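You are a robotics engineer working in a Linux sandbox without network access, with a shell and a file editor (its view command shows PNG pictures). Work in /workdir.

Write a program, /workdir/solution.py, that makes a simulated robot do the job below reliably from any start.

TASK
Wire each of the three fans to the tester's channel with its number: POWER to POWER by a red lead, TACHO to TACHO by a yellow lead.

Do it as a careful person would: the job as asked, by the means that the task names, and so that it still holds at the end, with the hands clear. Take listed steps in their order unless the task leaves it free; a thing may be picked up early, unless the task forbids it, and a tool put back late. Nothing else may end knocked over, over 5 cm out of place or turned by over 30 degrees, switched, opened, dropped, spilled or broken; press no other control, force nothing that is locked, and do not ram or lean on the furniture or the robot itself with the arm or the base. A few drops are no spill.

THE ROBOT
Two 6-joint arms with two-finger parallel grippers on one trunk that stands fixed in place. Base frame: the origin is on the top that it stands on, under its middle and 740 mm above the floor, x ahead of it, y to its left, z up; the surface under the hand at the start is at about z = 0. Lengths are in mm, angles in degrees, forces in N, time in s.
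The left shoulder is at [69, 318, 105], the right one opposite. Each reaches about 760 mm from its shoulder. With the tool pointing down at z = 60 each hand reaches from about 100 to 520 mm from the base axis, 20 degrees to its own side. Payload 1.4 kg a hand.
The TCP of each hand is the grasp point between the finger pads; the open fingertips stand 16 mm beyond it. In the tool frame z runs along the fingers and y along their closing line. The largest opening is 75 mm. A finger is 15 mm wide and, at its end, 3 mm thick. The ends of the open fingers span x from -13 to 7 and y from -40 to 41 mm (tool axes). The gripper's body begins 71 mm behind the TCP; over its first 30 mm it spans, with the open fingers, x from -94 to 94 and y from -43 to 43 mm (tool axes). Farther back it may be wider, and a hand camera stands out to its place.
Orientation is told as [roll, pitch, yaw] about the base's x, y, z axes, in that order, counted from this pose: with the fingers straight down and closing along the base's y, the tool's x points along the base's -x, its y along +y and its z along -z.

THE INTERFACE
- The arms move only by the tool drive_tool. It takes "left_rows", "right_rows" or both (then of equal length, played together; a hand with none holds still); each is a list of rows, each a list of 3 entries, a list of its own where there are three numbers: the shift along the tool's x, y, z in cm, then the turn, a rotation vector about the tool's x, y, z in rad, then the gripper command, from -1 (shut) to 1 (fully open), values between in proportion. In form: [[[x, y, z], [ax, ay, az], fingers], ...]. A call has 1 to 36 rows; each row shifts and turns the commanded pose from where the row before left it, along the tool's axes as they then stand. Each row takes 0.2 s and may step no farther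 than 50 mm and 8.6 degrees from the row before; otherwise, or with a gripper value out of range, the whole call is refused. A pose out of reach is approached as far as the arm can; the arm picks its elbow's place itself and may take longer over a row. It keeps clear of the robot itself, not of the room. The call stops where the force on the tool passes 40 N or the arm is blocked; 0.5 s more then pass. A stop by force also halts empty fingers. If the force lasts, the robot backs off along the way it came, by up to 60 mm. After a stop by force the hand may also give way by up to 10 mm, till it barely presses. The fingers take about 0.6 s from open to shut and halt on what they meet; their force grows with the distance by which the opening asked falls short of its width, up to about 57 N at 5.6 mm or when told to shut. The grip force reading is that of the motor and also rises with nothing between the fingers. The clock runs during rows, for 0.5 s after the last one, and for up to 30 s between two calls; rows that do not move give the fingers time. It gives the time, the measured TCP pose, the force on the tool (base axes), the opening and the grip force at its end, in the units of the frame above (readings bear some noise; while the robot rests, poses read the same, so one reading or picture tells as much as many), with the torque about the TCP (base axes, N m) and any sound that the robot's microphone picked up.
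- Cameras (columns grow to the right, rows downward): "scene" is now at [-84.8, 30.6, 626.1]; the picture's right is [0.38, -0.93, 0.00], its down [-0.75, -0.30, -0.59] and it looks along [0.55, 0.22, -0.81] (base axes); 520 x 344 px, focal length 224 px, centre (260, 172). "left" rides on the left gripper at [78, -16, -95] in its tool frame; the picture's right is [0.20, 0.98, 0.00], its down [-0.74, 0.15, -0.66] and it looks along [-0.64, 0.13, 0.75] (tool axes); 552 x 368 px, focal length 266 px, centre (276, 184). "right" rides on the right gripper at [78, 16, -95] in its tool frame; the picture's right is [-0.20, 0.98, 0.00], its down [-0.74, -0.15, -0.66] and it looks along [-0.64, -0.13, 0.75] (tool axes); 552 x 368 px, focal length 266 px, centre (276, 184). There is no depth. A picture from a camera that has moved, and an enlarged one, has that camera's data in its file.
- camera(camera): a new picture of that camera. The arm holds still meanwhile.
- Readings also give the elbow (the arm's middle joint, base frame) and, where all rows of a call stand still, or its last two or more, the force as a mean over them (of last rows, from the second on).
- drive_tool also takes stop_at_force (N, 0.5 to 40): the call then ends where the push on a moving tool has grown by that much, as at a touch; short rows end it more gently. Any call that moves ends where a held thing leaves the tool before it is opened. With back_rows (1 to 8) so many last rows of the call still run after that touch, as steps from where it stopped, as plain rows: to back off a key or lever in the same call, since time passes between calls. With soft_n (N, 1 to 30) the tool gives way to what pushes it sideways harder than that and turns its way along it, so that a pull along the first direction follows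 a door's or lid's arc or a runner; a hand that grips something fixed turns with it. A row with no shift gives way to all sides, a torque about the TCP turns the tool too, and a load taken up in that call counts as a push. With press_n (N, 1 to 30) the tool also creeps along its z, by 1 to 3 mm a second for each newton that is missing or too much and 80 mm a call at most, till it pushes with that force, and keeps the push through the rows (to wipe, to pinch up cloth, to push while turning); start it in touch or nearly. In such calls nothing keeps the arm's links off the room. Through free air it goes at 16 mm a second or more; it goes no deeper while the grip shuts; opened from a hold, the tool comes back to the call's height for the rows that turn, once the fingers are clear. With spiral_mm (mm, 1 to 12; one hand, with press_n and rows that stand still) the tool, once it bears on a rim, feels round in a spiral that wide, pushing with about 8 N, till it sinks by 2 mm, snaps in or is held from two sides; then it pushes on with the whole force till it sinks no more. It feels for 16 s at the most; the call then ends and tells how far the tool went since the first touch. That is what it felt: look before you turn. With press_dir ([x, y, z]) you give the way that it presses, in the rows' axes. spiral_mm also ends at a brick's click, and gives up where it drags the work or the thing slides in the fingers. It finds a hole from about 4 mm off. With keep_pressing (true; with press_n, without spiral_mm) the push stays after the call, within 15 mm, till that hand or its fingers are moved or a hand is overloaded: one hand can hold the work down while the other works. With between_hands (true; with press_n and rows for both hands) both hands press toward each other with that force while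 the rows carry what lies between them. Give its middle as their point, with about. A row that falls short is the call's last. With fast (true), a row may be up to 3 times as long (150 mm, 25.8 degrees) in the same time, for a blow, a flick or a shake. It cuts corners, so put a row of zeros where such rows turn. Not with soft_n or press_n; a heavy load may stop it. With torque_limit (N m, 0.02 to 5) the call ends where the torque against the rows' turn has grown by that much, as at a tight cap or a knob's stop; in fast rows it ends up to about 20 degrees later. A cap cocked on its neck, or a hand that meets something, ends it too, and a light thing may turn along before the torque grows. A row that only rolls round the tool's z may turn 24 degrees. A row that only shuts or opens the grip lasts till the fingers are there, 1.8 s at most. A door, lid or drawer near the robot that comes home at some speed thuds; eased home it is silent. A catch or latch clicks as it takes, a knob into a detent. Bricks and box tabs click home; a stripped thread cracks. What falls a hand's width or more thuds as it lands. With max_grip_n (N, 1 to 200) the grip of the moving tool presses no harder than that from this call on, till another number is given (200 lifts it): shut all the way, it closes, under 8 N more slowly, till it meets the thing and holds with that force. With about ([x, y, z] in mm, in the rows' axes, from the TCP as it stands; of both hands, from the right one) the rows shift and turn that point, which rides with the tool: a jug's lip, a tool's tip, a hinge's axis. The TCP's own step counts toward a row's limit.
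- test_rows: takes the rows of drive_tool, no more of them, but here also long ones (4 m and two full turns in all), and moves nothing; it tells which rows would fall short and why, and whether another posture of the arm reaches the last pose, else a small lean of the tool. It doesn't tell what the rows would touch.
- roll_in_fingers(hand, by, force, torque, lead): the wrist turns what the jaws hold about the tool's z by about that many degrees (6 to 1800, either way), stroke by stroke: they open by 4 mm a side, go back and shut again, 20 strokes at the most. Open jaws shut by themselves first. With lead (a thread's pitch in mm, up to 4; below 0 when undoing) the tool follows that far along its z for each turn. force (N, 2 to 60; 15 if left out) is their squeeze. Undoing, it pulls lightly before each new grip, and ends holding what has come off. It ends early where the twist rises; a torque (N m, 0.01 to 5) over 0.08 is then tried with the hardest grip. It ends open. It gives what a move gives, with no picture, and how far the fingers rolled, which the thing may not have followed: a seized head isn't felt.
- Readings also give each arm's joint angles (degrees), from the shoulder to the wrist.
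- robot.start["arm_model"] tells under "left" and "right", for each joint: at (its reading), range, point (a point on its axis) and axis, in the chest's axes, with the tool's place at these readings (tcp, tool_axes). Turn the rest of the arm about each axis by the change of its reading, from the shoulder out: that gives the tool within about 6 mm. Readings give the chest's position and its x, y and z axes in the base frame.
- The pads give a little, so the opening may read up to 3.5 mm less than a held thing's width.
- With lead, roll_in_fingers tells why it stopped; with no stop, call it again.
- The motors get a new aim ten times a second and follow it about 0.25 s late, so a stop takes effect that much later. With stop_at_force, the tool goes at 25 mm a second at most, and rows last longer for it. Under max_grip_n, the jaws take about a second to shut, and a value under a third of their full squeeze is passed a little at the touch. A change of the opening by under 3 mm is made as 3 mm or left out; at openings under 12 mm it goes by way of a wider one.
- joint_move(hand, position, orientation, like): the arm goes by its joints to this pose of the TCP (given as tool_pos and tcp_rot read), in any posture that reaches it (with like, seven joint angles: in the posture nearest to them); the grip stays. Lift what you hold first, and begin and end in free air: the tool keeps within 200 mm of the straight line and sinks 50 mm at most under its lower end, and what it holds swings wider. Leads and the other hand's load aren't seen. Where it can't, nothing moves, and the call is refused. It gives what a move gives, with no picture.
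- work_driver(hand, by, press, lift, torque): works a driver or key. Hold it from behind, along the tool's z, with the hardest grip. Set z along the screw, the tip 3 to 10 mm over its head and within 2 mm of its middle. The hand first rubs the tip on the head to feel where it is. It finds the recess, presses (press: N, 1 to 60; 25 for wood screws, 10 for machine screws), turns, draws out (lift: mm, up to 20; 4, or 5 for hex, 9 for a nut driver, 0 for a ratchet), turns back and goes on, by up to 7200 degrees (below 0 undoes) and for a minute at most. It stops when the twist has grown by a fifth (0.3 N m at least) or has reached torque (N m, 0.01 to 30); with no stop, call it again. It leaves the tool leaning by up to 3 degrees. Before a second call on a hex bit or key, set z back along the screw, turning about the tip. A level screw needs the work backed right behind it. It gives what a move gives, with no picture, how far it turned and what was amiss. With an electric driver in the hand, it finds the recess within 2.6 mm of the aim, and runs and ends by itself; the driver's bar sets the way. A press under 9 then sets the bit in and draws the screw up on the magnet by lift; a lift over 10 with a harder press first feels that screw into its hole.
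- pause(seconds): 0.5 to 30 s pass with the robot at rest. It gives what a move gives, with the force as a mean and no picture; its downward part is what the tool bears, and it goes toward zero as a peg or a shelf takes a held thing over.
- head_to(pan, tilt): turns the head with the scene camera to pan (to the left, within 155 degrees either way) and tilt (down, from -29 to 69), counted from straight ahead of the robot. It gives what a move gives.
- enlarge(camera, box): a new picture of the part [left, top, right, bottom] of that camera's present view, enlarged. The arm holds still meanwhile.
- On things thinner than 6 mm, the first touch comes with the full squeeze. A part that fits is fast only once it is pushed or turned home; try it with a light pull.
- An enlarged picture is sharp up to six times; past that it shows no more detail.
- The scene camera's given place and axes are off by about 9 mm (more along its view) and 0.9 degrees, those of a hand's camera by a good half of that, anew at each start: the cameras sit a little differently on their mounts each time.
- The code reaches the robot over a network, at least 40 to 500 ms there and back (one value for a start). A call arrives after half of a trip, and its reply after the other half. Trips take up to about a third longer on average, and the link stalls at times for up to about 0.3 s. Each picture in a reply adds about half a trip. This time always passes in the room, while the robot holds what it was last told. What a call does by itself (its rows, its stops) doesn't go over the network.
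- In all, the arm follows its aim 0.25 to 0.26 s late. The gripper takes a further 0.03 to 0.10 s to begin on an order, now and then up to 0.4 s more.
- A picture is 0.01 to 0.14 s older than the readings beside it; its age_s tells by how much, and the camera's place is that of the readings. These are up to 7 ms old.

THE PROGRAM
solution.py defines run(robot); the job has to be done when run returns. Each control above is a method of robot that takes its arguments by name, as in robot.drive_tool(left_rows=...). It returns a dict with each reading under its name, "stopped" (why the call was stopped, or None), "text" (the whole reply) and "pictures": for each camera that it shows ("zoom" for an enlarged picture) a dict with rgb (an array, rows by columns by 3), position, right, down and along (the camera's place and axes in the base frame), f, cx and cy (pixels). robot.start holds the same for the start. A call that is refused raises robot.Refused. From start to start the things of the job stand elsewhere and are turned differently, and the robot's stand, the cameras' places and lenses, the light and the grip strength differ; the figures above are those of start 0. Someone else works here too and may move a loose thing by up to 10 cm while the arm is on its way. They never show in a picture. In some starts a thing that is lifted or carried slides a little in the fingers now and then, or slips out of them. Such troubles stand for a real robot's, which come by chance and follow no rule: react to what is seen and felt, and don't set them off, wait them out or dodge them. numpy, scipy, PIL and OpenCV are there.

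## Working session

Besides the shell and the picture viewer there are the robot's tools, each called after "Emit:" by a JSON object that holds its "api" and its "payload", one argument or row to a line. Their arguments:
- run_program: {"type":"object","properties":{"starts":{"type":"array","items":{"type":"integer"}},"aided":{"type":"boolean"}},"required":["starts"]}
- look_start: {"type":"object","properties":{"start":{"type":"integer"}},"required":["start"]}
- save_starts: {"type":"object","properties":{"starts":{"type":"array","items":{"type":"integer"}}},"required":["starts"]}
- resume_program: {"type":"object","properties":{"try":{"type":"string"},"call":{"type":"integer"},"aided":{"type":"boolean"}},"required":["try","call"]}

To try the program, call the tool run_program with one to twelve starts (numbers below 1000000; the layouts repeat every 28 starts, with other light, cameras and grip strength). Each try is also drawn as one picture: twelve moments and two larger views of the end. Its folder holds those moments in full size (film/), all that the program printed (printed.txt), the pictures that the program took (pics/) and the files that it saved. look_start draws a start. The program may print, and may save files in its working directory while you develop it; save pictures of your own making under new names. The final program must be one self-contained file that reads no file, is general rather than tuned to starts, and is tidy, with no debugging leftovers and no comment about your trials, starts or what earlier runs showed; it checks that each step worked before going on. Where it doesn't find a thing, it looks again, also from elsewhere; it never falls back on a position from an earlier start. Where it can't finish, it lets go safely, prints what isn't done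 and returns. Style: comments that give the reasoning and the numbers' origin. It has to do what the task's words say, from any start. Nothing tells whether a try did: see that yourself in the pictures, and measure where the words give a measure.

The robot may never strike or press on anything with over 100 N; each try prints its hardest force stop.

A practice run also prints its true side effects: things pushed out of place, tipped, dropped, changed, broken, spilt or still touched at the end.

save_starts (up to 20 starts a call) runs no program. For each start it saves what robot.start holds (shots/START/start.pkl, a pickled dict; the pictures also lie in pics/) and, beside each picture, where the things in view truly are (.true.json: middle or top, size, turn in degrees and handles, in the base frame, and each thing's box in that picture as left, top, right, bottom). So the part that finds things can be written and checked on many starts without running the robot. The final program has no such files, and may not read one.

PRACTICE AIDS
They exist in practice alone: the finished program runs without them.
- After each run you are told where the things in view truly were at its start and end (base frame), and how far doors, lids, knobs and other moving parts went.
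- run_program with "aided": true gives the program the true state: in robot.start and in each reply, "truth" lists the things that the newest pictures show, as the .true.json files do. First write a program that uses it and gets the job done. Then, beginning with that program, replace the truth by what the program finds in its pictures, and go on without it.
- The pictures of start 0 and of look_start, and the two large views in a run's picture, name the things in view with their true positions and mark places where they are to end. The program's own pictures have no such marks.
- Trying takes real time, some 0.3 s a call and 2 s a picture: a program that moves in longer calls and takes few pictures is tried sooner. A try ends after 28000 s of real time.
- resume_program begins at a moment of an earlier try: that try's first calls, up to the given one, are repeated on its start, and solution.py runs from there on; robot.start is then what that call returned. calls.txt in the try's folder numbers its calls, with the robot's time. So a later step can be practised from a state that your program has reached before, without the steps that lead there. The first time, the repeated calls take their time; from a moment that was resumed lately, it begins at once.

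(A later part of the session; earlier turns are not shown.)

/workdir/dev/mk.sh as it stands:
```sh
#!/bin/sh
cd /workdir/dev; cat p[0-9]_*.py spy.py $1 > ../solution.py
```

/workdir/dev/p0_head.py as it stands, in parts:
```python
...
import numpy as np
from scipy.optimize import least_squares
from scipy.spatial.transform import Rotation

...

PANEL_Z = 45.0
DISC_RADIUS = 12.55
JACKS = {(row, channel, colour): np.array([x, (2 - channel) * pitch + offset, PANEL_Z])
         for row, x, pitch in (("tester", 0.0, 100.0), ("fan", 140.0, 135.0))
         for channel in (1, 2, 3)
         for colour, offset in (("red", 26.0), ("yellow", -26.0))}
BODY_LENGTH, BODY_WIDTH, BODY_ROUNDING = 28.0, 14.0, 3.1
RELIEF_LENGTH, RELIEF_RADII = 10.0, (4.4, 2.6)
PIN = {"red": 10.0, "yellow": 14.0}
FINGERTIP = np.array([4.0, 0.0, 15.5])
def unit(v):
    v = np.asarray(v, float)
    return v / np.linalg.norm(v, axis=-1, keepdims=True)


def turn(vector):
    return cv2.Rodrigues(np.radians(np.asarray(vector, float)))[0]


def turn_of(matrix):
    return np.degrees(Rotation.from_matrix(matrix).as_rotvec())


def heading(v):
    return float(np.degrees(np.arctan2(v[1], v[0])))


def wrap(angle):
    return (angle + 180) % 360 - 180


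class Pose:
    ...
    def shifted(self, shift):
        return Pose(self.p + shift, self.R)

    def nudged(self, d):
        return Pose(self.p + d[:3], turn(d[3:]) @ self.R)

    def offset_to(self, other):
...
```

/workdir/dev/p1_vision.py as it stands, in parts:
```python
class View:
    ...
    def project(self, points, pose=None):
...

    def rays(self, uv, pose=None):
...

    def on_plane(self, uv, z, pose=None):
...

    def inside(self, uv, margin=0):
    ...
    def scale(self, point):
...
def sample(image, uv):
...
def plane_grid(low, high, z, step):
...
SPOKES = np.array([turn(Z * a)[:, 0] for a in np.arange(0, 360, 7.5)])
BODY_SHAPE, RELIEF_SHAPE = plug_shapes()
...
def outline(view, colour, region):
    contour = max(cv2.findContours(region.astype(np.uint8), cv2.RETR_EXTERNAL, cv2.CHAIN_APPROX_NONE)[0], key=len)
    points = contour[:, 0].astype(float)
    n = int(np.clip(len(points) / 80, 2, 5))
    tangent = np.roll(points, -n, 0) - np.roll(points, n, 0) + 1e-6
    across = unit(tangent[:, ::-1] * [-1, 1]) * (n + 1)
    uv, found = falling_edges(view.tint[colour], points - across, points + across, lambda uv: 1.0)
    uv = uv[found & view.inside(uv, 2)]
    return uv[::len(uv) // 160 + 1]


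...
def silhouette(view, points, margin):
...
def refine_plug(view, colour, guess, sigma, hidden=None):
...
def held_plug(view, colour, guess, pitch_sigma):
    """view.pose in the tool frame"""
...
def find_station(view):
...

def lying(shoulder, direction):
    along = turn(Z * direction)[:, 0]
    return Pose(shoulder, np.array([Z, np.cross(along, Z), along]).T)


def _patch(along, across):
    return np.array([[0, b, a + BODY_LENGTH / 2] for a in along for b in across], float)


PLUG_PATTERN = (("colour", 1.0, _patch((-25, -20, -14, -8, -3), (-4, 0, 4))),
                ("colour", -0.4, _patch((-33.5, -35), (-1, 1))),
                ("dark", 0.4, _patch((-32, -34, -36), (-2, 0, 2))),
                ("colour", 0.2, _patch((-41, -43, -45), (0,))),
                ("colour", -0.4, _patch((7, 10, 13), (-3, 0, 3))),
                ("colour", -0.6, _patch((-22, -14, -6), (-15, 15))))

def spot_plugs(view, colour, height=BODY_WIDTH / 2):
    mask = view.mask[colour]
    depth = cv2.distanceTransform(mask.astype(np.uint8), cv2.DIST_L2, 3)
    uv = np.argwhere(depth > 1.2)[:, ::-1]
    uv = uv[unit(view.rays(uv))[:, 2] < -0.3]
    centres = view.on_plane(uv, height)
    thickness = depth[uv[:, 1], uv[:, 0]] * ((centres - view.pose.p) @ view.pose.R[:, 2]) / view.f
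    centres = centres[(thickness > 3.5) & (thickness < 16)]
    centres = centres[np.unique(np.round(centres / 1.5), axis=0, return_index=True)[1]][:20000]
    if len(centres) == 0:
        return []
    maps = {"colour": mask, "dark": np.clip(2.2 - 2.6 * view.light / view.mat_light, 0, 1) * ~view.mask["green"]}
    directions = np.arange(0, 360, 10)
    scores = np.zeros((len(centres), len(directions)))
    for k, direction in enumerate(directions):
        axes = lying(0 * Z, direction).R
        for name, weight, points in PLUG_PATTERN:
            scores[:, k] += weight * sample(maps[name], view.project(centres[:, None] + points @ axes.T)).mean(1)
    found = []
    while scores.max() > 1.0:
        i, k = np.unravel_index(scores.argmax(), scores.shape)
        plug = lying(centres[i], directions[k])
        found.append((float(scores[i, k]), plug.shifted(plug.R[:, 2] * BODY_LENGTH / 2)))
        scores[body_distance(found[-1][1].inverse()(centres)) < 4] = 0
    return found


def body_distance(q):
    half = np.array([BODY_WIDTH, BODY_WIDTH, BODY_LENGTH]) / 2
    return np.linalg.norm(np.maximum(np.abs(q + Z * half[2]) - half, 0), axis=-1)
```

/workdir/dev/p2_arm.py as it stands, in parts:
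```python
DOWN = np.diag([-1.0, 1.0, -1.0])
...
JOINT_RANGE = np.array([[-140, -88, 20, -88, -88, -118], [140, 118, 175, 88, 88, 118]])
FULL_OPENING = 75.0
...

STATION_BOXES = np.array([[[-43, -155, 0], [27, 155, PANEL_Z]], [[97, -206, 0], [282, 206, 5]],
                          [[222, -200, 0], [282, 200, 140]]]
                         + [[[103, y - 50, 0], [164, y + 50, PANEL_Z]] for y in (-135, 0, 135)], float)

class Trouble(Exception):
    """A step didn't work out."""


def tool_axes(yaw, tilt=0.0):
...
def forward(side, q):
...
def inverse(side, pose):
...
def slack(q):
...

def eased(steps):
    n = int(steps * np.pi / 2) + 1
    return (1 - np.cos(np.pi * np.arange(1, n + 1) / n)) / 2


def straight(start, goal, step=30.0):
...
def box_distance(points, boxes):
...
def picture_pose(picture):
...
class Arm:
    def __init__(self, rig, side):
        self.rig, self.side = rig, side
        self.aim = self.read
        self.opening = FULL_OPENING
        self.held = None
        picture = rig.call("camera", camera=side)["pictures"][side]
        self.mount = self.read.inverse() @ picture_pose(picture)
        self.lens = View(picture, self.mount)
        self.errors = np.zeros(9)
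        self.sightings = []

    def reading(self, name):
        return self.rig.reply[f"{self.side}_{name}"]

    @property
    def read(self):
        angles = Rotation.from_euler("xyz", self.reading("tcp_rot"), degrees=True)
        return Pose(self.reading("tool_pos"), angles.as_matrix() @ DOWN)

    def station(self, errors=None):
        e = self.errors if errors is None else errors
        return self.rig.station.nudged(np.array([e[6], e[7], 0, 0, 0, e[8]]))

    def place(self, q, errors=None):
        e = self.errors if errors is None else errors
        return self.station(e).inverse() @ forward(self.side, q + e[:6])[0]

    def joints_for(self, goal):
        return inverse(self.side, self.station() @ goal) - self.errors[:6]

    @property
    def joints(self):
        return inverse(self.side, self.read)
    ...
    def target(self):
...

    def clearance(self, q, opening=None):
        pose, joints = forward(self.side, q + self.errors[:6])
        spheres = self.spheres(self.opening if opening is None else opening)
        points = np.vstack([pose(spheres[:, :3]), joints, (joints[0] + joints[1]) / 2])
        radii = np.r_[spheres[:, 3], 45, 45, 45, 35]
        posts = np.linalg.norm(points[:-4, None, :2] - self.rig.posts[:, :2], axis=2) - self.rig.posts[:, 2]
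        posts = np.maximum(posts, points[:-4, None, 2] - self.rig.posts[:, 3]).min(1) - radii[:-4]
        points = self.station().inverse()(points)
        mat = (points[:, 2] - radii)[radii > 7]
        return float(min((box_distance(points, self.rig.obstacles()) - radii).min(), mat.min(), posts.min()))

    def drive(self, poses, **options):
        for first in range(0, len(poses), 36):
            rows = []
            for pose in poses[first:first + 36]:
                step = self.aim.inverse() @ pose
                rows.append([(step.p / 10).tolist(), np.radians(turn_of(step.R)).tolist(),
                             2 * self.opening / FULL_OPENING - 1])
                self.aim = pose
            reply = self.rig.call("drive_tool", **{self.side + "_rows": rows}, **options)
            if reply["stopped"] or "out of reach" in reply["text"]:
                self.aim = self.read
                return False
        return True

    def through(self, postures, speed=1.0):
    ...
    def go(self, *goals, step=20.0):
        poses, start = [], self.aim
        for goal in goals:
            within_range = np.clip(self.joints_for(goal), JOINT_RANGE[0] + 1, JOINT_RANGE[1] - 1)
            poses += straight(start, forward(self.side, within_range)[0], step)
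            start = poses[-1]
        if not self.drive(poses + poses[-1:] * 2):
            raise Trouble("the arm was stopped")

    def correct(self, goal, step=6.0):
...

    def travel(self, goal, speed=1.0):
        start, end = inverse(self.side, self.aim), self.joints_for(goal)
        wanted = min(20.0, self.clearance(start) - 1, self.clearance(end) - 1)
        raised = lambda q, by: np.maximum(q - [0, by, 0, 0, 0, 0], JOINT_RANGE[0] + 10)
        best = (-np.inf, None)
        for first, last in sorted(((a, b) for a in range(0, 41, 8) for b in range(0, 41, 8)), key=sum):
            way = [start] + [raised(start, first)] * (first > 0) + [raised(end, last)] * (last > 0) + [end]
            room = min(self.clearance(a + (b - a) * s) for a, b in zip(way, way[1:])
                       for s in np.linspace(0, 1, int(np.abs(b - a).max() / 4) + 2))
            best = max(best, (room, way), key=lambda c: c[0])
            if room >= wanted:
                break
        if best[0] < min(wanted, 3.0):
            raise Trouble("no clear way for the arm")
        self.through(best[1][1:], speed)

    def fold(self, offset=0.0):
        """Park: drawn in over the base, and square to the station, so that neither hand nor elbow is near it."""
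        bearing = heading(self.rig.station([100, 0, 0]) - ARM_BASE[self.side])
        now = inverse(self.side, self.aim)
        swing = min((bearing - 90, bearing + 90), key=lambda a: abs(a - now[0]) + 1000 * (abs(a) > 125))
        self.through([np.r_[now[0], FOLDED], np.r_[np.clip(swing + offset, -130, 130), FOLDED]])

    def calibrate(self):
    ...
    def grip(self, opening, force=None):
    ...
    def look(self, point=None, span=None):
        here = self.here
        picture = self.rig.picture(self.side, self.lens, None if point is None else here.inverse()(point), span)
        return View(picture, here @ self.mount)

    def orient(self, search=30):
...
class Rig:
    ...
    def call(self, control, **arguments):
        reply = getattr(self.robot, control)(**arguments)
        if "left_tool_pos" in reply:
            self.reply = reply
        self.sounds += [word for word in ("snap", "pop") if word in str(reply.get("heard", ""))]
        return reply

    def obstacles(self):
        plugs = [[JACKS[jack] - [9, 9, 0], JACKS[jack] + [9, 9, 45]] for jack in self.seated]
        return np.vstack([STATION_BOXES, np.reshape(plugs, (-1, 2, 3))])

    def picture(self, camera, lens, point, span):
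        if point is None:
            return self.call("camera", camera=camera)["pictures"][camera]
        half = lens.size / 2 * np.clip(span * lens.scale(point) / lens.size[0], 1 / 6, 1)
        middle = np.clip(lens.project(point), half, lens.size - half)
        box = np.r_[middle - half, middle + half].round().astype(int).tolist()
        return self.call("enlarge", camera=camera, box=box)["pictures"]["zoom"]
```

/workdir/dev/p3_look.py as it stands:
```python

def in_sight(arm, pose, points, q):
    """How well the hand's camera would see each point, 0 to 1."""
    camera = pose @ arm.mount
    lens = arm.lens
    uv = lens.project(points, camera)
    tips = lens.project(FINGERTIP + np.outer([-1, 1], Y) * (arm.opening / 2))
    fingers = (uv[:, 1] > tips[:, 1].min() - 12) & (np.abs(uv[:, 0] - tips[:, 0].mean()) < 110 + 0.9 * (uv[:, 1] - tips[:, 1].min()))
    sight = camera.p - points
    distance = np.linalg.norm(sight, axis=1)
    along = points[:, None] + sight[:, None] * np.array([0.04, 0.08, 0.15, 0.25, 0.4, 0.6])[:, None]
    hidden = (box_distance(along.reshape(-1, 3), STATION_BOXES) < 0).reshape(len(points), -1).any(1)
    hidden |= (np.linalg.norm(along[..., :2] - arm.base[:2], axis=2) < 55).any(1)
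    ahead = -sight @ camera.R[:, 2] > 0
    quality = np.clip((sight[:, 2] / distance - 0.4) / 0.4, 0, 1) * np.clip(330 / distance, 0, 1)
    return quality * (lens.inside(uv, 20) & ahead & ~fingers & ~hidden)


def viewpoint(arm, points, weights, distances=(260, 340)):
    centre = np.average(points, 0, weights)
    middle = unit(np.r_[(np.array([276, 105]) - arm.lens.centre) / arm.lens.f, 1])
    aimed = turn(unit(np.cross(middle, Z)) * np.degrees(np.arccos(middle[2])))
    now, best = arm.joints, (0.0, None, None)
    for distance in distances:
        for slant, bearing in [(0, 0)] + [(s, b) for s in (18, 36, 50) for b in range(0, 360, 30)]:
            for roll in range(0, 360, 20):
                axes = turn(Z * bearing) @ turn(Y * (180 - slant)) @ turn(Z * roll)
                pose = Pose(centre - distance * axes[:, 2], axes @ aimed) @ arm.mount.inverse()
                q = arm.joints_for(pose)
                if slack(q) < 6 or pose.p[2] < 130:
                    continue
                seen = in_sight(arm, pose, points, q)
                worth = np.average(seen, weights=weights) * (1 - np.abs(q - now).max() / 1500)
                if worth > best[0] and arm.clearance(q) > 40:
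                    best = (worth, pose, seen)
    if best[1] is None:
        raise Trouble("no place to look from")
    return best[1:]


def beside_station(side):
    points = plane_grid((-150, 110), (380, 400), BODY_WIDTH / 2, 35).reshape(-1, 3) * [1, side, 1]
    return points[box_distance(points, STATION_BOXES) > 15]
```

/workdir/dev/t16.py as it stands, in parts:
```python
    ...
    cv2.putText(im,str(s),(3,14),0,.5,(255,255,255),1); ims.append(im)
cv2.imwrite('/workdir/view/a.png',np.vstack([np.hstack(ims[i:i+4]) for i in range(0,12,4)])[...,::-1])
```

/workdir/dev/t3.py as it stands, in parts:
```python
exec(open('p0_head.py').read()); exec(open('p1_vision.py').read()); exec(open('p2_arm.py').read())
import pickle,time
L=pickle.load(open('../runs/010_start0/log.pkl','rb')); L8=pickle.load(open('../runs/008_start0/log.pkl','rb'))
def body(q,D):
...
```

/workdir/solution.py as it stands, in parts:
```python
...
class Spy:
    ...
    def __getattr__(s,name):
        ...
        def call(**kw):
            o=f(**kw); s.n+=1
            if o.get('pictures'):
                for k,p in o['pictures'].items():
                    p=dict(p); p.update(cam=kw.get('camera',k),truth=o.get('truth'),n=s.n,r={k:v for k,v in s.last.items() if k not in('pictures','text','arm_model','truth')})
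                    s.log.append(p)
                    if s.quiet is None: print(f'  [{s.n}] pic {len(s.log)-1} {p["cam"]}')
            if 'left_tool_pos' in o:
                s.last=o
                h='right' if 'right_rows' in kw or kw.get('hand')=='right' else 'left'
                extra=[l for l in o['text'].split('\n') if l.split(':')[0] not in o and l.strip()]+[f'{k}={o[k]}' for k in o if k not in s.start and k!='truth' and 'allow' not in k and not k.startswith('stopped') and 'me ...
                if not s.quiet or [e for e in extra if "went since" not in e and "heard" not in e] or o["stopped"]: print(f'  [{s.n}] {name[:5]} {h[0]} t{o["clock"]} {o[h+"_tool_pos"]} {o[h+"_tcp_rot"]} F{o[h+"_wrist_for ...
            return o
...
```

```bash
cd /workdir/dev; mkdir -p old; cp p*.py spy.py old/; mv e[0-9]*.py t[0-9]*.py c[0-9].py ba*.* old/ 
python3 - <<'EOF'
import re
s=open('p1_vision.py').read()
s=s.replace('''def lying(shoulder, direction):
    along = turn(Z * direction)[:, 0]
    return Pose(shoulder, np.array([Z, np.cross(along, Z), along]).T)
''','''def lying(middle, direction, slope=0.0, roll=0.0):
    axes = turn(Z * direction) @ turn(Y * slope) @ np.array([Z, -Y, X]).T @ turn(Z * roll)
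    return Pose(middle - axes @ MIDDLE, axes)
''')
a=s.index('def spot_plugs'); b=s.index('def body_distance')
s=s[:a]+'''def spot_plugs(view, colour, height):
    mask = view.mask[colour]
    depth = cv2.distanceTransform(mask.astype(np.uint8), cv2.DIST_L2, 3)
    uv = np.argwhere(depth > 1.2)[:, ::-1]
    uv = uv[unit(view.rays(uv))[:, 2] < -0.3]
    centres = view.on_plane(uv, height)
    thickness = depth[uv[:, 1], uv[:, 0]] * ((centres - view.pose.p) @ view.pose.R[:, 2]) / view.f
    centres = centres[(thickness > 4) & (thickness < 16)]
    centres = centres[np.unique(np.round(centres / 1.5), axis=0, return_index=True)[1]][:20000]
    if len(centres) == 0:
        return []
    maps = {"colour": mask, "dark": np.clip(2.2 - 2.6 * view.light / view.mat_light, 0, 1) * ~view.mask["green"]}
    attitudes = [(direction, slope) for slope in (0, 40) for direction in range(0, 360, 10)]
    scores = np.zeros((len(centres), len(attitudes)))
    for k, (direction, slope) in enumerate(attitudes):
        plug = lying(0 * Z, direction, slope)
        scores[:, k] = sum(weight * sample(maps[name], view.project(centres[:, None] + plug(points))).mean(1)
                           for name, weight, points in PLUG_PATTERN) - slope / 200
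    found = []
    while scores.max() > 0.85:
        i, k = np.unravel_index(scores.argmax(), scores.shape)
        plug = lying(centres[i], *attitudes[k])
        found.append((float(scores[i, k]), plug))
        taken = silhouette(view, plug(BODY_SHAPE), 3.5 * view.scale(centres[i]))
        scores[sample(taken, view.project(centres)) > 0.5] = 0
    return found


def support(point):
    """Height of the surface under a point."""
    under = np.all((STATION_BOXES[:, 0, :2] < point[:2]) & (point[:2] < STATION_BOXES[:, 1, :2]), 1)
    return STATION_BOXES[under, 1, 2].max(initial=0.0)


def fit_flat(view, colour, guess):
    uv = view.project(guess(MIDDLE))
    for level in (PANEL_Z, PLATE_Z, 0.0):
        middle = view.on_plane(uv, level + BODY_WIDTH / 2)
        if support(middle) >= level:
            break
    return refine_plug(view, colour, lying(middle, heading(guess.R[:, 2])), [8, 8, 3, 2, 2, 15])


def fit_any_way(view, colour, guess):
    flat = fit_flat(view, colour, guess)
    if flat[1] > 0.85:
        return flat
    fits = [refine_plug(view, colour, lying(guess(MIDDLE), heading(guess.R[:, 2]), slope, roll), [15] * 3 + [20] * 3)
            for slope in (-20, 10, 45) for roll in (0, 30, 60)]
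    fits = [(pose, quality - 0.08) for pose, quality in fits if pose(MIDDLE)[2] > support(pose(MIDDLE))]
    return max([flat] + fits, key=lambda fit: fit[1])


def blank_jacks(view, seated):
    """Take the discs and the seated plugs out of the colour masks."""
    for jack, place in JACKS.items():
        if view.inside(view.project(place), -20 * view.scale(place)) and view.scale(place) < 50:
            shapes = [place + SPOKES * DISC_RADIUS]
            if jack in seated:
                shapes.append(np.vstack([place + SPOKES * 9 + Z * z for z in (0, BODY_LENGTH + 2)]))
            for shape in shapes:
                view.mask[jack[2]] &= ~silhouette(view, shape, 2 * view.scale(place))


'''+s[b:]
s=s.replace("return np.array([[0, b, a + BODY_LENGTH / 2] for a in along for b in across], float)","return np.array([[0, b, a] for a in along for b in across], float)")
s=s.replace('''    uv = uv[found & view.inside(uv, 2)]
''','''    inner, outer = (sample(view.tint[colour], uv + sign * across) for sign in (-1, 1))
    uv = uv[found & view.inside(uv, 2) & (outer < 0.6 * inner)]
''')
open('p1_vision.py','w').write(s)

s=open('p0_head.py').read()
s=s.replace("from scipy.optimize import least_squares\n","")
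s=s.replace("PANEL_Z = 45.0\n","PANEL_Z, PLATE_Z = 45.0, 5.0\n")
s=s.replace("RELIEF_LENGTH, RELIEF","MIDDLE = -Z * BODY_LENGTH / 2\nRELIEF_LENGTH, RELIEF")
s=s.replace("BODY_LENGTH, BODY_WIDTH, BODY_ROUNDING =",'''STATION_BOXES = np.array([[[-43, -155, 0], [27, 155, PANEL_Z]], [[97, -206, 0], [282, 206, PLATE_Z]],
                          [[222, -200, 0], [282, 200, 140]]]
                         + [[[103, y - 50, 0], [164, y + 50, PANEL_Z]] for y in (-135, 0, 135)], float)
BENCH_BOXES = np.array([[[545, -900, 0], [700, 900, 300]], [[345, -700, 0], [545, -345, 80]]], float)
BODY_LENGTH, BODY_WIDTH, BODY_ROUNDING =''')
open('p0_head.py','w').write(s)

s=open('p2_arm.py').read()
a=s.index('STATION_BOXES = '); b=s.index('class Trouble')
s=s[:a].rstrip()+'\n\n\n'+s[b:]
s=s.replace('''def eased(''','''def within_range(q):
    return np.clip(q, JOINT_RANGE[0] + 1, JOINT_RANGE[1] - 1)


def eased(''')
s=s.replace('''            within_range = np.clip(self.joints_for(goal), JOINT_RANGE[0] + 1, JOINT_RANGE[1] - 1)
            poses += straight(start, forward(self.side, within_range)[0], step)''','''            poses += straight(start, forward(self.side, within_range(self.joints_for(goal)))[0], step)''')
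a=s.index('    def clearance'); b=s.index('    def drive')
s=s[:a]+'''    def room(self, q, opening=None):
        """Clearance from the fixed things, and from the space that the wired leads take."""
        pose, joints = forward(self.side, q + self.errors[:6])
        spheres = self.spheres(self.opening if opening is None else opening)
        points = np.vstack([pose(spheres[:, :3]), joints, (joints[0] + joints[1]) / 2])
        radii = np.r_[spheres[:, 3], 45, 45, 45, 35]
        posts = np.linalg.norm(points[:-4, None, :2] - self.rig.posts[:, :2], axis=2) - self.rig.posts[:, 2]
        posts = np.maximum(posts, points[:-4, None, 2] - self.rig.posts[:, 3]).min(1) - radii[:-4]
        points = self.station().inverse()(points)
        boxes = box_distance(points, self.rig.obstacles) - radii
        tips = radii < 3
        solid = min((boxes + 6 * tips).min(), (points[:, 2] - radii)[radii > 7].min(), posts.min())
        return float(solid), float((box_distance(points, self.rig.cords) - radii).min())

    def clearance(self, q, opening=None):
        return self.room(q, opening)[0]

'''+s[b:]
a=s.index('    def travel'); b=s.index('    def fold')
s=s[:a]+'''    def travel(self, goal, speed=1.0):
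        start, end = inverse(self.side, self.aim), within_range(self.joints_for(goal))
        needed = min(3.0, self.clearance(start) - 2, self.clearance(end) - 2)
        raised = lambda q, by: within_range(inverse(self.side, forward(self.side, q)[0].shifted(by * Z)))
        lifts = (0, 30, 70, 120, 180, 250)
        best = (np.inf, None)
        for first, last in sorted(((a, b) for a in lifts for b in lifts), key=sum):
            cost = (first + last) * (3 if self.held else 1)
            if cost > best[0]:
                break
            way = [start] + [raised(start, first)] * (first > 0) + [raised(end, last)] * (last > 0) + [end]
            for a, b in zip(way, way[1:]):
                degrees = np.abs((b - a) * [1, 1, 1, 0.5, 0.5, 0.3]).max()
                solid, cords = np.array([self.room(q) for q in np.linspace(a, b, int(degrees / 3) + 2)]).T
                cost += degrees * np.mean(np.maximum(20 - solid, 0) ** 2 / 4 + np.clip(10 - cords, 0, 30))
                cost += np.inf if solid.min() < needed else 0
            best = min(best, (cost, way), key=lambda c: c[0])
        if best[1] is None:
            raise Trouble("no clear way for the arm")
        self.through(best[1][1:], speed)

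'''+s[b:]
a=s.index('    def obstacles'); b=s.index('    def picture(')
s=s[:a]+'''    @property
    def obstacles(self):
        plugs = [[JACKS[jack] - [9, 9, 0], JACKS[jack] + [9, 9, 45]] for jack in self.seated]
        return np.vstack([STATION_BOXES, BENCH_BOXES, np.reshape(plugs, (-1, 2, 3))])

    @property
    def cords(self):
        arches = [[JACKS[jack] - [15, 20, 0], JACKS[jack] + [75, 20, 105]] for jack in self.seated]
        return np.vstack([BENCH_BOXES, np.reshape(arches, (-1, 2, 3))])

'''+s[b:]
s=s.replace('''        return View(picture, here @ self.mount)
''','''        return View(picture, here @ self.mount)
''')
open('p2_arm.py','w').write(s)

s=open('p3_look.py').read()
s=s.replace("if worth > best[0] and arm.clearance(q) > 40:","if worth > best[0] and min(arm.room(q)) > 35:")
s=s.replace("seen = in_sight(arm, pose, points, q)","seen = in_sight(arm, pose, points)").replace("def in_sight(arm, pose, points, q):","def in_sight(arm, pose, points):")
a=s.index('def beside_station')
s=s[:a]+'''def places(low, high):
    """Where a plug's middle may be, over that part of the bench."""
    points = plane_grid(low, high, 0, 35).reshape(-1, 3)
    points[:, 2] = [support(point) + BODY_WIDTH / 2 for point in points]
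    return points[(points[:, 2] < 60) & (box_distance(points, BENCH_BOXES) > 0)]


class Plug:
    def __init__(self, colour, pose, quality):
        self.colour, self.pose, self.quality = colour, pose, quality

    @property
    def p(self):
        return self.pose(MIDDLE)

    @property
    def axis(self):
        return self.pose.R[:, 2]

    def __repr__(self):
        roll = (np.degrees(np.arctan2(self.pose.R[2, 1], self.pose.R[2, 0])) + 45) % 90 - 45
        odd = f"/s{-np.degrees(np.arcsin(self.axis[2])):.0f}r{roll:.0f}" if abs(self.axis[2]) > .1 or abs(roll) > 6 else ""
        return f"{self.colour[0]}({','.join(str(int(v)) for v in self.p.round())})@{heading(self.axis):.0f}{odd}q{self.quality * 100:.0f}"


def see_plugs(arm, view, known):
    blank_jacks(view, arm.rig.seated)
    found = []
    for colour in PIN:
        for score, guess in spot_plugs(view, colour, BODY_WIDTH / 2):
            pose, quality = fit_flat(view, colour, guess)
            uv = view.project(guess(MIDDLE))
            seen_before = any(other.colour == colour and np.linalg.norm(view.project(other.p) - uv) < 12 * view.scale(other.p)
                              for other in known)
            if (quality < 0.7 or score < 1.15) and not seen_before and np.linalg.norm(guess.p - view.pose.p) < 450:
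                close = arm.look(guess(MIDDLE), 110)
                blank_jacks(close, arm.rig.seated)
                pose, quality = fit_any_way(close, colour, guess)
                detail("doubt", round(score, 2), Plug(colour, pose, quality))
            elif score < 1.15:
                continue
            if quality > 0.62 and box_distance(pose(MIDDLE)[None], BENCH_BOXES)[0] > 0:
                found.append(Plug(colour, pose, quality))
    return found


def survey(arm, points, weights, enough):
    plugs = []
    arm.opening = FULL_OPENING
    for count in range(1, 8):
        pose, seen = viewpoint(arm, points, weights)
        arm.travel(pose)
        for plug in see_plugs(arm, arm.orient()[0], plugs):
            gaps = [np.linalg.norm(plug.p - other.p) + 99 * (plug.colour != other.colour or plug.axis @ other.axis < 0)
                    for other in plugs]
            if min(gaps, default=99) > 12:
                plugs.append(plug)
        if enough(plugs, count):
            break
        weights = weights * ((1 - seen) ** 2 + 0.01)
    note("survey", count, plugs)
    return plugs
'''
open('p3_look.py','w').write(s)
EOF
cat > p4_skills.py <<'EOF'


GRIP_ON_PLUG = np.array([0.0, 0.0, -20.0])
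GRIP_ON_TOOL = np.array([-3.0, 0.0, 9.0])
PICK_OPENING = 30.0
FINGER_ENDS = np.array([[x, y * (PICK_OPENING / 2 + 1.5), z] for x, z in ((4, 16), (-3, 13), (-11, 9)) for y in (-1, 1)])
WALL_X = STATION_BOXES[0, 1, 0]
UPRIGHT = 38
TETHER = 240


def pitch_of(hold):
    return np.degrees(np.arctan2(hold.R[0, 2], hold.R[2, 2]))


def grasp_pose(plug, axes, neighbours):
    pose = Pose(plug.pose(GRIP_ON_PLUG) - axes @ GRIP_ON_TOOL, axes)

    def room(shift):
        ends = pose(FINGER_ENDS + shift * Y)
        return min(6, *(body_distance(other.pose.inverse()(ends)).min() for other in [plug] + neighbours)) - abs(shift) / 20

    shift = max((0, 3, -3, 6, -6, 8.5, -8.5), key=room)
    sunk = max(support(end) - end[2] for end in pose(FINGER_ENDS + shift * Y))
    return pose.shifted(axes[:, 1] * shift + Z * max(sunk, -4)), sunk, room(shift)


def plan_grasp(arm, plug, neighbours, keep=None):
    """Returns the cost and the tool's axes."""
    options = []
    for pitch in (25, 35, 48, 62, 70, 80, 90, 100, 115, -35, -48, -62, -70, -80, -90, -100, -110, -120, -130):
        for roll in range(0, 360, 10):
            for skew in (0, 12, -12, 24, -24):
                axes = plug.pose.R @ turn(Z * roll) @ turn(X * skew) @ turn(-Y * pitch)
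                lean = abs((roll + 45) % 90 - 45)
                work = 0 if 0 < pitch < UPRIGHT else 15 if 0 < pitch <= 100 else 75
                cost = work + skew ** 2 / 20 + lean ** 2 / 12 + max(abs(pitch) - 62, 0) ** 2 / 50
                if axes[2, 2] < -0.7 and axes[2, 0] < 0.52:
                    options.append((cost + (0 if keep is None else np.linalg.norm(axes - keep) * 10), axes))
    best = (np.inf, None)
    for cost, axes in sorted(options, key=lambda option: option[0]):
        if cost > best[0]:
            break
        pose, sunk, beside = grasp_pose(plug, axes, neighbours)
        q = arm.joints_for(pose)
        room = min(slack(q), slack(arm.joints_for(pose.shifted(45 * Z))))
        if room < 3 or sunk > 7:
            continue
        clearance, cords = arm.room(q, PICK_OPENING)
        if clearance > 0:
            cost += 3 * max(10 - room, 0) + 5 * max(8 - clearance, 0) + 5 * max(2 - beside, 0) + max(-cords, 0) / 3
            best = min(best, (cost, axes), key=lambda option: option[0])
    return best


def relocate(arm, plug):
    """Returns the plug as it is seen now, and its neighbours."""
    view = arm.look(plug.p, 130)
    blank_jacks(view, arm.rig.seated)
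    spots = [Plug(colour, pose, score) for colour in PIN for score, pose in spot_plugs(view, colour, plug.p[2])]
    off = lambda spot: np.linalg.norm(spot.p - plug.p) + 15 * np.linalg.norm(spot.axis - plug.axis)
    near = sorted((spot for spot in spots if spot.colour == plug.colour and off(spot) < 40), key=off)
    for spot in near[:1] + [plug]:
        found = Plug(plug.colour, *fit_any_way(view, plug.colour, spot.pose))
        detail("relocate", found)
        if found.quality > 0.55:
            return found, [other for other in spots if other.quality > 1.1 and np.linalg.norm(other.p - spot.p) > 11]
    raise Trouble(f"the {plug.colour} plug isn't where it was seen")


def measure_hold(arm, colour, pitch_sigma):
    view = arm.look(arm.here(arm.held(MIDDLE)), 75)
    view.pose = arm.mount
    hold, quality = held_plug(view, colour, arm.held, pitch_sigma)
    if pitch_sigma > 5 or quality < 0.7:
        pivot = arm.held(GRIP_ON_PLUG)
        for by in (15, -12, 35):
            axes = turn(Y * by) @ arm.held.R
            fit = held_plug(view, colour, Pose(pivot - axes @ GRIP_ON_PLUG, axes), max(pitch_sigma, 8))
            hold, quality = max((hold, quality), fit, key=lambda fit: fit[1])
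    detail("hold", hold.p.round(1), round(pitch_of(hold)), round(quality, 2))
    if quality > 0.6:
        arm.held = hold
    return quality > 0.6


def pick(arm, plug, neighbours):
    arm.opening, axes = PICK_OPENING, None
    for _ in range(3):
        last, (cost, axes) = axes, plan_grasp(arm, plug, neighbours, axes)
        if axes is None:
            raise Trouble(f"no way to grip the {plug.colour} plug")
        if last is not None and np.linalg.norm(turn_of(axes @ last.T)) < 25:
            break
        arm.travel(grasp_pose(plug, axes, neighbours)[0].shifted(50 * Z))
        plug, neighbours = relocate(arm, plug)
    note("grasp", plug, "yaw", round(heading(-axes[:, 0])), "tilt/lean", np.degrees(np.arcsin(axes[2, :2] * [-1, 1])).round(), "cost", round(cost))
    arm.correct(grasp_pose(plug, axes, neighbours)[0].shifted(22 * Z), step=8)
    for height in (22, -3):
        direction = heading(plug.axis)
        plug, neighbours = relocate(arm, plug)
        axes = turn(Z * np.clip(wrap(heading(plug.axis) - direction), -10, 10)) @ axes
        arm.correct(grasp_pose(plug, axes, neighbours)[0].shifted(height * Z), step=8)
    arm.grip(0, force=20)
    along = unit((axes.T @ plug.axis) * [1, 0, 1])
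    arm.held = Pose(GRIP_ON_TOOL - along * GRIP_ON_PLUG[2], np.array([np.cross(Y, along), Y, along]).T)
    arm.go(arm.target.shifted(45 * Z), step=12)
    if not 11 < arm.reading("width") < 16:
        raise Trouble(f"missed the {plug.colour} plug")
    measure_hold(arm, plug.colour, 2)


def come_forward(arm, side):
    """A plug from beside the fans goes round them, well out, and draws its lead after it."""
    here = arm.here
    if here.p[0] > 190:
        for x in (here.p[0] - 30, -20):
            arm.travel(Pose([x, side * 290, 55], tool_axes(side * 30, 20)), 0.6)


def stand_up(arm, colour, side):
    pitch, tip = pitch_of(arm.held), arm.held(Z * PIN[colour])
    first = tool_axes(0, np.clip(pitch - 35, 15, 35))
    sites = [np.array([WALL_X, side * y, 0]) for y in (140, 100, 50, 0)]
    starts = [Pose(site + [4, 0, 22] - first @ tip, first) for site in sites]
    k = int(np.argmax([min(arm.clearance(arm.joints_for(start.shifted([-15, 0, 20]))), 3) for start in starts]))
    site, start = sites[k], starts[k]
    for tilt in np.arange(np.clip(-4 - 0.4 * (pitch - 62), -16, -4), 10, 2):
        end = Pose(site + [0, 0, 40] - tool_axes(0, tilt) @ FINGERTIP, tool_axes(0, tilt))
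        if slack(arm.joints_for(end.shifted(-25 * X))) > 3:
            break
    if abs(arm.here.p[1]) > 155:
        arm.travel(start.shifted([5, side * 90, 35]), 0.6)
    arm.travel(start.shifted([5, 0, 35]), 0.6)
    arm.orient()
    arm.correct(start.shifted(3 * X), step=8)
    arm.grip(0, force=2)
    way = start.offset_to(end)
    for _ in range(12):
        done = start.offset_to(arm.here)[0] / way[0]
        goal = start.nudged(way * min(done + 0.45, 1))
        arm.correct(goal.shifted(-3 * X), step=4)
        short, lag = arm.here.offset_to(end), arm.target.offset_to(arm.here)
        if (short[0] > -1.5 and abs(short[2]) < 4 and short[4] < 2) or lag[0] > 45:
            break
    arm.grip(0, force=60)
    arm.go(arm.here.shifted(8 * X), Pose(arm.here.p + [22, 0, 45], tool_axes(0, 20)), step=8)
    arm.held = Pose([-1, 0, 29], turn(Y * 25))
    good = measure_hold(arm, colour, 15)
    note("push", _, "p0", round(pitch), "tilt", round(tilt), short[[0, 2, 4]].round(0), lag[[0, 2, 4]].round(0), "->", arm.held.p.round(0), round(pitch_of(arm.held)), good)
    if not good:
        raise Trouble(f"lost sight of the {colour} plug in the fingers")


def lay_down(arm, colour, side, anchor, neighbours):
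    """Put the held plug on the open mat, turned so that it can be taken by a good grip."""
    pitch = pitch_of(arm.held)
    tilt = np.clip(pitch - 90 * np.sign(pitch), -28, 35)
    outline = np.vstack([arm.held(BODY_SHAPE), arm.held([Z * PIN[colour]]), [FINGERTIP]])
    lowest = (outline @ tool_axes(0, tilt).T)[:, 2].min()
    best = (np.inf, None, None)
    for place in plane_grid((-40, 215), (141, 306), BODY_WIDTH / 2, 30).reshape(-1, 3) * [1, side, 1]:
        crowding = sum(max(70 - np.linalg.norm(place - other.p), 0) for other in neighbours)
        stretch = max(np.linalg.norm((place - anchor)[:2]) - TETHER + 20, 0)
        for direction in range(0, 360, 15):
            axes = tool_axes(direction + 180 * (pitch > 0), tilt)
            pose = Pose(np.r_[(place - axes @ arm.held(MIDDLE))[:2], 2 - lowest], axes)
            q, regrip = arm.joints_for(pose), arm.joints_for(Pose(place, tool_axes(direction + 180, -15)))
            cost = (crowding + 3 * stretch + abs(wrap(direction - heading(place - anchor))) / 5 + abs(abs(place[1]) - 255) / 5
                    + abs(place[0] - 40) / 10 + 4 * max(20 - slack(regrip), 0) + 4 * max(8 - slack(q), 0))
            if cost < best[0] and slack(q) > 2 and arm.clearance(q, PICK_OPENING) > 10:
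                best = (cost, pose, lying(place, direction))
    cost, pose, left = best
    if pose is None:
        raise Trouble("no place to lay the plug")
    note("lay", Plug(colour, left, 0), "pitch", round(pitch), "cost", round(cost))
    arm.travel(pose.shifted(35 * Z), 0.6)
    arm.correct(pose, step=8)
    arm.grip(PICK_OPENING)
    arm.held = None
    arm.go(arm.target.shifted(50 * Z), step=12)
    return Plug(colour, left, 0.0)


def insertion_pose(arm, jack, yaw, gap):
    return Pose(JACKS[jack] + Z * (PIN[jack[2]] + gap), tool_axes(yaw)) @ arm.held.inverse()


def plan_insertion(arm, jack):
    """The hand's best yaw, or None if the plug can't be pushed home as it is held."""
    best = (-np.inf, None)
    for yaw in range(-90, 91, 10):
        home, above = (arm.joints_for(insertion_pose(arm, jack, yaw, gap)) for gap in (-PIN[jack[2]], 20))
        room, (clearance, cords) = min(slack(home), slack(above)), arm.room(home, BODY_WIDTH)
        if room > 2 and clearance > -0.5:
            worth = min(room, 12) + min(clearance, 14) + min(cords, 0) / 5 - abs(yaw) / 15
            best = max(best, (worth, yaw))
    return best[1] if 0 < pitch_of(arm.held) < 48 else None


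def insert(arm, jack, yaw):
    colour = jack[2]
    pin = lambda: (arm.here @ arm.held)(Z * PIN[colour]) - JACKS[jack]
    arm.travel(insertion_pose(arm, jack, yaw, 30), 0.6)
    for attempt in range(3):
        arm.orient()
        arm.correct(insertion_pose(arm, jack, yaw, 16))
        if not measure_hold(arm, colour, 3):
            raise Trouble(f"lost sight of the {colour} plug in the fingers")
        for gap in (6, 3, 3, 3, 3, 3, 3):
            _, rim = arm.orient(12)
            lean = np.degrees(np.linalg.norm((arm.here @ arm.held).R[:2, 2]))
            if np.linalg.norm(pin()[:2]) < 0.8 and lean < 1.5 and pin()[2] < 6:
                break
            arm.correct(insertion_pose(arm, jack, yaw, gap))
        tip = pin()
        arm.rig.sounds.clear()
        arm.drive([arm.aim] * 10, press_n=25, press_dir=arm.held.R[:, 2].tolist(), spiral_mm=4)
        arm.aim = arm.read
        arm.orient(12)
        note("insert", jack, "yaw", yaw, "tip", tip.round(1), round(lean, 1), rim, "->", pin().round(1), arm.rig.sounds)
        if "snap" in arm.rig.sounds:
            break
        arm.go(arm.here.shifted(30 * Z), step=5)
    else:
        raise Trouble(f"the plug doesn't go into {jack}")
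    arm.held = None
    arm.rig.seated.add(jack)
    arm.grip(26)
    back = unit(arm.here.R[:, 0] * [1, 1, 0])
    arm.go(arm.target.shifted(12 * back + 25 * Z), arm.target.shifted(45 * back + 70 * Z), step=12)
EOF
cat > p5_job.py <<'EOF'


def unlike_a_lead(a, b):
    """0 for two plugs that lie side by side as those of a lead that nobody has touched."""
    return abs(np.linalg.norm(a.p - b.p) - 48) / 5 + np.linalg.norm(a.axis - b.axis) * 6 + abs((a.p - b.p) @ a.axis) / 5


def pair_up(plugs):
    leads = []
    for a, b in sorted(itertools.combinations(plugs, 2), key=lambda pair: unlike_a_lead(*pair)):
        if a.colour == b.colour and unlike_a_lead(a, b) < 8 and not any(a in lead or b in lead for lead in leads):
            leads.append((a, b))
    return leads


def recognise(spares, plugs):
    """Which of the plugs belong to the spare leads? Returns the leads as they lie now, and the plugs left over."""
    def change(old, new):
        return 7 if new is None else np.linalg.norm(old.p - new.p) / 10 + 2 * np.linalg.norm(old.axis - new.axis)

    def cost(lead, pair):
        shoved = sum(map(change, lead, pair))
        moved = 3 + unlike_a_lead(*pair) + shoved / 10 if None not in pair else np.inf
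        return min(shoved, moved)

    leads, rest = [], list(plugs)
    for lead in spares:
        candidates = [plug for plug in rest if plug.colour == lead[0].colour and np.linalg.norm(plug.p - lead[0].p) < 200]
        pair = min(itertools.permutations(candidates + [None] * 2, 2), key=lambda pair: cost(lead, pair))
        leads.append(tuple(new or old for old, new in zip(lead, pair)))
        rest = [plug for plug in rest if plug not in pair]
    return leads, rest


class Job:
    def __init__(self, robot):
        self.rig = rig = Rig(robot)
        picture = robot.start["pictures"]["scene"]
        score, rig.station = find_station(View(picture, picture_pose(picture)))
        for arm in rig.arms.values():
            arm.through([arm.joints - [0, 15, 0, 0, 0, 0]])
        self.arm, other = sorted(rig.arms.values(), key=lambda arm: np.linalg.norm(arm.base))
        other.fold()
        self.arm.calibrate()
        self.arm.travel(viewpoint(self.arm, np.array(list(JACKS.values())), np.ones(12))[0])
        self.arm.orient(45)
        self.spares = []

    def take_stock(self, side):
        points = places((-150, 110), (400, 400)) * [1, side, 1]
        own_side = lambda plugs: [plug for plug in plugs if plug.p[1] * side > 0]
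        plugs = survey(self.arm, points, 1.0 * (points[:, 2] < 10), lambda plugs, views: views >= 2 and len(pair_up(own_side(plugs))) >= 3)
        self.spares = pair_up(own_side(plugs))

    def find_loose(self, colour, side, anchor):
        """The loose plugs of the lead in work: those of its colour that no spare lead accounts for."""
        points = places((-220, -420), (420, 420))
        distance = np.linalg.norm(points[:, :2] - anchor[:2], axis=1)
        weights = (distance < 330) * np.where(points[:, 1] * side > 60, 1, 0.1) * np.where(points[:, 2] < 20, 1, 0.3) + 0.01
        loose = lambda plugs: [plug for plug in recognise(self.spares, plugs)[1] if plug.colour == colour
                               and np.linalg.norm(plug.p[:2] - anchor[:2]) < 370 and plug.p[1] * side > -170]
        rivals = any(lead[0].colour == colour for lead in self.spares)
        plugs = survey(self.arm, points, weights, lambda plugs, views: views >= (3 if rivals else 1) and loose(plugs))
        found = loose(plugs)
        self.spares = recognise(self.spares, plugs)[0]
        if not found:
            raise Trouble(f"can't find the loose end of the {colour} lead")
        return found

    def seat(self, ends, jack, side, anchor):
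        arm, colour = self.arm, jack[2]
        others = [plug for lead in self.spares for plug in lead]
        plug = min(ends, key=lambda end: plan_grasp(arm, end, others)[0] + end.p[0] / 50)
        others += [end for end in ends if end is not plug]
        for _ in range(3):
            pick(arm, plug, others)
            come_forward(arm, side)
            if UPRIGHT < pitch_of(arm.held) < 110:
                stand_up(arm, colour, side)
            yaw = plan_insertion(arm, jack)
            if yaw is not None:
                return insert(arm, jack, yaw)
            plug = lay_down(arm, colour, side, anchor, others)
        raise Trouble(f"no good grip on the {colour} plug")

    def let_go(self, colour, side, anchor):
        arm = self.arm
        try:
            arm.go(arm.here.shifted(30 * Z), step=8)
            if arm.held and 9 < arm.reading("width") < 22:
                lay_down(arm, colour, side, anchor, [plug for lead in self.spares for plug in lead])
        except Trouble as trouble:
            print(trouble)
        arm.held = None
        arm.grip(PICK_OPENING)

    def wire(self, channel, colour, side):
        leads = [lead for lead in self.spares if lead[0].colour == colour]
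        if not leads:
            raise Trouble(f"found no {colour} lead for fan {channel}")
        ends = min(leads, key=lambda lead: lead[0].p[0])
        self.spares.remove(ends)
        anchor = np.array([100, side * 200, 0])
        for row in ("fan", "tester"):
            jack = (row, channel, colour)
            for attempt in range(5):
                try:
                    self.seat(ends or self.find_loose(colour, side, anchor), jack, side, anchor)
                    break
                except Trouble as trouble:
                    note("TROUBLE", trouble)
                    snapshot(self.arm, [60, side * 130, 30], 650)
                    self.let_go(colour, side, anchor)
                finally:
                    ends = None
            else:
                raise Trouble(f"the {colour} lead of fan {channel} isn't plugged in")
            anchor = JACKS[jack]

    def do(self):
        for side, leads in ((1, ((2, "red"), (1, "yellow"), (1, "red"))), (-1, ((2, "yellow"), (3, "red"), (3, "yellow")))):
            self.take_stock(side)
            for channel, colour in leads:
                self.wire(channel, colour, side)
EOF
sed -i '1s/^/import itertools\n\n/' p0_head.py
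cat > spy.py <<'EOF'


import pickle as _pickle, time as _time
class Spy:
    "development only: logs calls and pictures"
    def __init__(s,robot):
        s._r=robot; s.start=robot.start; s.Refused=robot.Refused; s.log=[]; s.n=0; s.last=robot.start; s.lines=[]; s.rig=None
    def __getattr__(s,name):
        f=getattr(s._r,name)
        def call(**kw):
            o=f(**kw); s.n+=1
            for k,p in (o.get('pictures') or {}).items():
                p={a:b for a,b in p.items() if a!='rgb'}; p.update(file=f'{s.n:03d}_{k}.png',cam=kw.get('camera',k),truth=o.get('truth'),n=s.n,r={k:v for k,v in s.last.items() if k not in('pictures','text','arm_model','truth')})
                s.log.append(p)
            if 'left_tool_pos' in o:
                s.last=o
                h='right' if 'right_rows' in kw or kw.get('hand')=='right' else 'left'
                extra=[l for l in o['text'].split('\n') if l.split(':')[0] not in o and l.strip()]+[f'{k}={o[k]}' for k in o if k not in s.start and k!='truth' and 'allow' not in k and not k.startswith('stopped') and 'mean' not in k]
                where=''
                if s.rig and s.rig.station: 
                    a=s.rig.arms[h]; s.rig.reply=o; H=a.here; where=f'{H.p.round(0)} yaw {heading(-H.R[:,0]):.0f} tilt {np.degrees(np.arcsin(-H.R[2,0])):.0f}'
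                odd='press_n' not in kw and (extra or o['stopped'])
                (note if odd else detail)(f'{name[:5]} {h[0]} t{o["clock"]} {where} F{o[h+"_wrist_force"]} w{o[h+"_width"]}',{k:v for k,v in kw.items() if 'rows' not in k and k!='press_dir'} or '',(o['stopped'] or '')[:110],extra or '')
            return o
        return call
    def save(s):
        _pickle.dump(s.log,open('log.pkl','wb')); open('detail.txt','w').write('\n'.join(s.lines))
def detail(*a):
    SPY.lines.append(' '.join(map(str,[f'[{SPY.n}]',*[round(float(x),1) if isinstance(x,(float,np.floating)) and abs(x)>2 else x for x in a]])))
def note(*a): detail(*a); SPY.lines[-1]='*'+SPY.lines[-1]
def _keep(arm,view): SPY.log[-1].update(pose=(view.pose.p,view.pose.R),station=(arm.station().p,arm.station().R),mount=(arm.mount.p,arm.mount.R),seated=set(arm.rig.seated),held=arm.held and (arm.held.p,arm.held.R),errors=arm.errors)
_look,_orient=Arm.look,Arm.orient
def _l(arm,*a): v=_look(arm,*a); _keep(arm,v); return v
def _o(arm,*a): v=_orient(arm,*a); _keep(arm,v[0]); detail('orient',v[1]); return v
Arm.look,Arm.orient=_l,_o
def snapshot(arm,point=None,span=250):
    "scene zoom"
    p=SPY.start['pictures']['scene']; lens=View(p,picture_pose(p))
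    arm.rig.picture('scene',lens,arm.station()(arm.here.p if point is None else point),span)
_insert=insert
def insert(arm,jack,yaw):
    _insert(arm,jack,yaw); snapshot(arm,[60,JACKS[jack][1]*.7,30],650)
_init=Rig.__init__
def _i(rig,robot): _init(rig,robot); SPY.rig=rig
Rig.__init__=_i
EOF
cat > e20.py <<'EOF'
def run(robot):
    global SPY
    SPY=Spy(robot); np.set_printoptions(suppress=True); t=_time.process_time(); job=None
    try:
        job=Job(SPY); job.do(); job.arm.travel(job.arm.target.shifted([-60,0,80])); job.arm.fold(); snapshot(job.arm,[60,0,30],650)
    except Trouble as e: note('GAVE UP',e); print('GAVE UP',e)
    finally:
        SPY.save(); print('seated',job and len(job.rig.seated),'troubles',sum('TROUBLE' in l for l in SPY.lines),'cpu',round(_time.process_time()-t))
EOF
cat > lib.py <<'EOF'
import glob,pickle,time,sys
for _f in sorted(glob.glob('/workdir/dev/p[0-9]_*.py')): exec(compile(open(_f).read(),_f,'exec'))
def note(*a): print(*a)
detail=note
class Pic(dict):
    def __missing__(s,k):
        if k!='rgb': raise KeyError(k)
        return cv2.imread(s['dir']+'/pics/'+s['file'])[...,::-1].copy()
def log(n,s='*'):
    d=glob.glob(f'/workdir/runs/{n:03d}_start{s}')[0]
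    return [Pic(p,dir=d) for p in pickle.load(open(d+'/log.pkl','rb'))]
def pic(n,s,call): return next(p for p in log(n,s) if p['n']>=call)
def view_of(p): return View(p,Pose(*p['pose']))
def tool_of(p,h=None):
    r=p['r']; h=h or p['cam']; return Pose(r[h+'_tool_pos'],Rotation.from_euler('xyz',r[h+'_tcp_rot'],degrees=True).as_matrix()@DOWN)
np.set_printoptions(suppress=True,linewidth=200)
def sheet(ims,cols,path='/workdir/view/a.png'):
    ims=list(ims)
    while len(ims)%cols: ims.append(ims[0]*0)
    cv2.imwrite(path,np.vstack([np.hstack(ims[i:i+cols]) for i in range(0,len(ims),cols)])[...,::-1])
def tile(im,text,sc):
    im=cv2.resize(np.asarray(im,'u1'),(int(552*sc),int(368*sc)),interpolation=cv2.INTER_AREA).copy(); cv2.putText(im,text,(3,14),0,.5,(0,0,0),3); cv2.putText(im,text,(3,14),0,.5,(255,255,255),1); return im
def draw_plug(im,v,pose,col=(0,255,255)):
    for sh in (BODY_SHAPE,RELIEF_SHAPE):
        cv2.polylines(im,[(cv2.convexHull(v.project(pose(sh)).astype('f4'))*16).astype('i4')],True,col,1,cv2.LINE_AA,4)
EOF
cat > ../ls.py <<'EOF'
# ls.py RUN  START:call,call,a-b[ START:...]  cols scale ; call "s" = all scene snapshots, "e" = last snapshot
exec(open('/workdir/dev/lib.py').read())
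n=int(sys.argv[1]); ims=[]; cols=int(sys.argv[-2]); sc=float(sys.argv[-1])
for spec in sys.argv[2:-2]:
    ss,calls=spec.split(':')
    for s in ([ss] if ss else sorted(int(d.split('start')[1]) for d in glob.glob(f'/workdir/runs/{n:03d}_start*'))):
        L=log(n,s)
        for c in calls.split(','):
            if c=='s': P=[p for p in L if p['cam']=='scene']
            elif c=='e': P=[p for p in L if p['cam']=='scene'][-1:]
            elif '-' in c: a,b=map(int,c.split('-')); P=[p for p in L if a<=p['n']<=b]
            else: P=[p for p in L if p['n']>=int(c)][:1]
            ims+=[tile(p['rgb'],f"s{s} [{p['n']}]",sc) for p in P]
sheet(ims,cols); print(len(ims))
EOF
sh mk.sh e20.py; python3 -c "import ast;ast.parse(open('../solution.py').read())"; python3 -m pyflakes ../solution.py 2>&1 | head
```

```text
python3.13: No module named pyflakes
```

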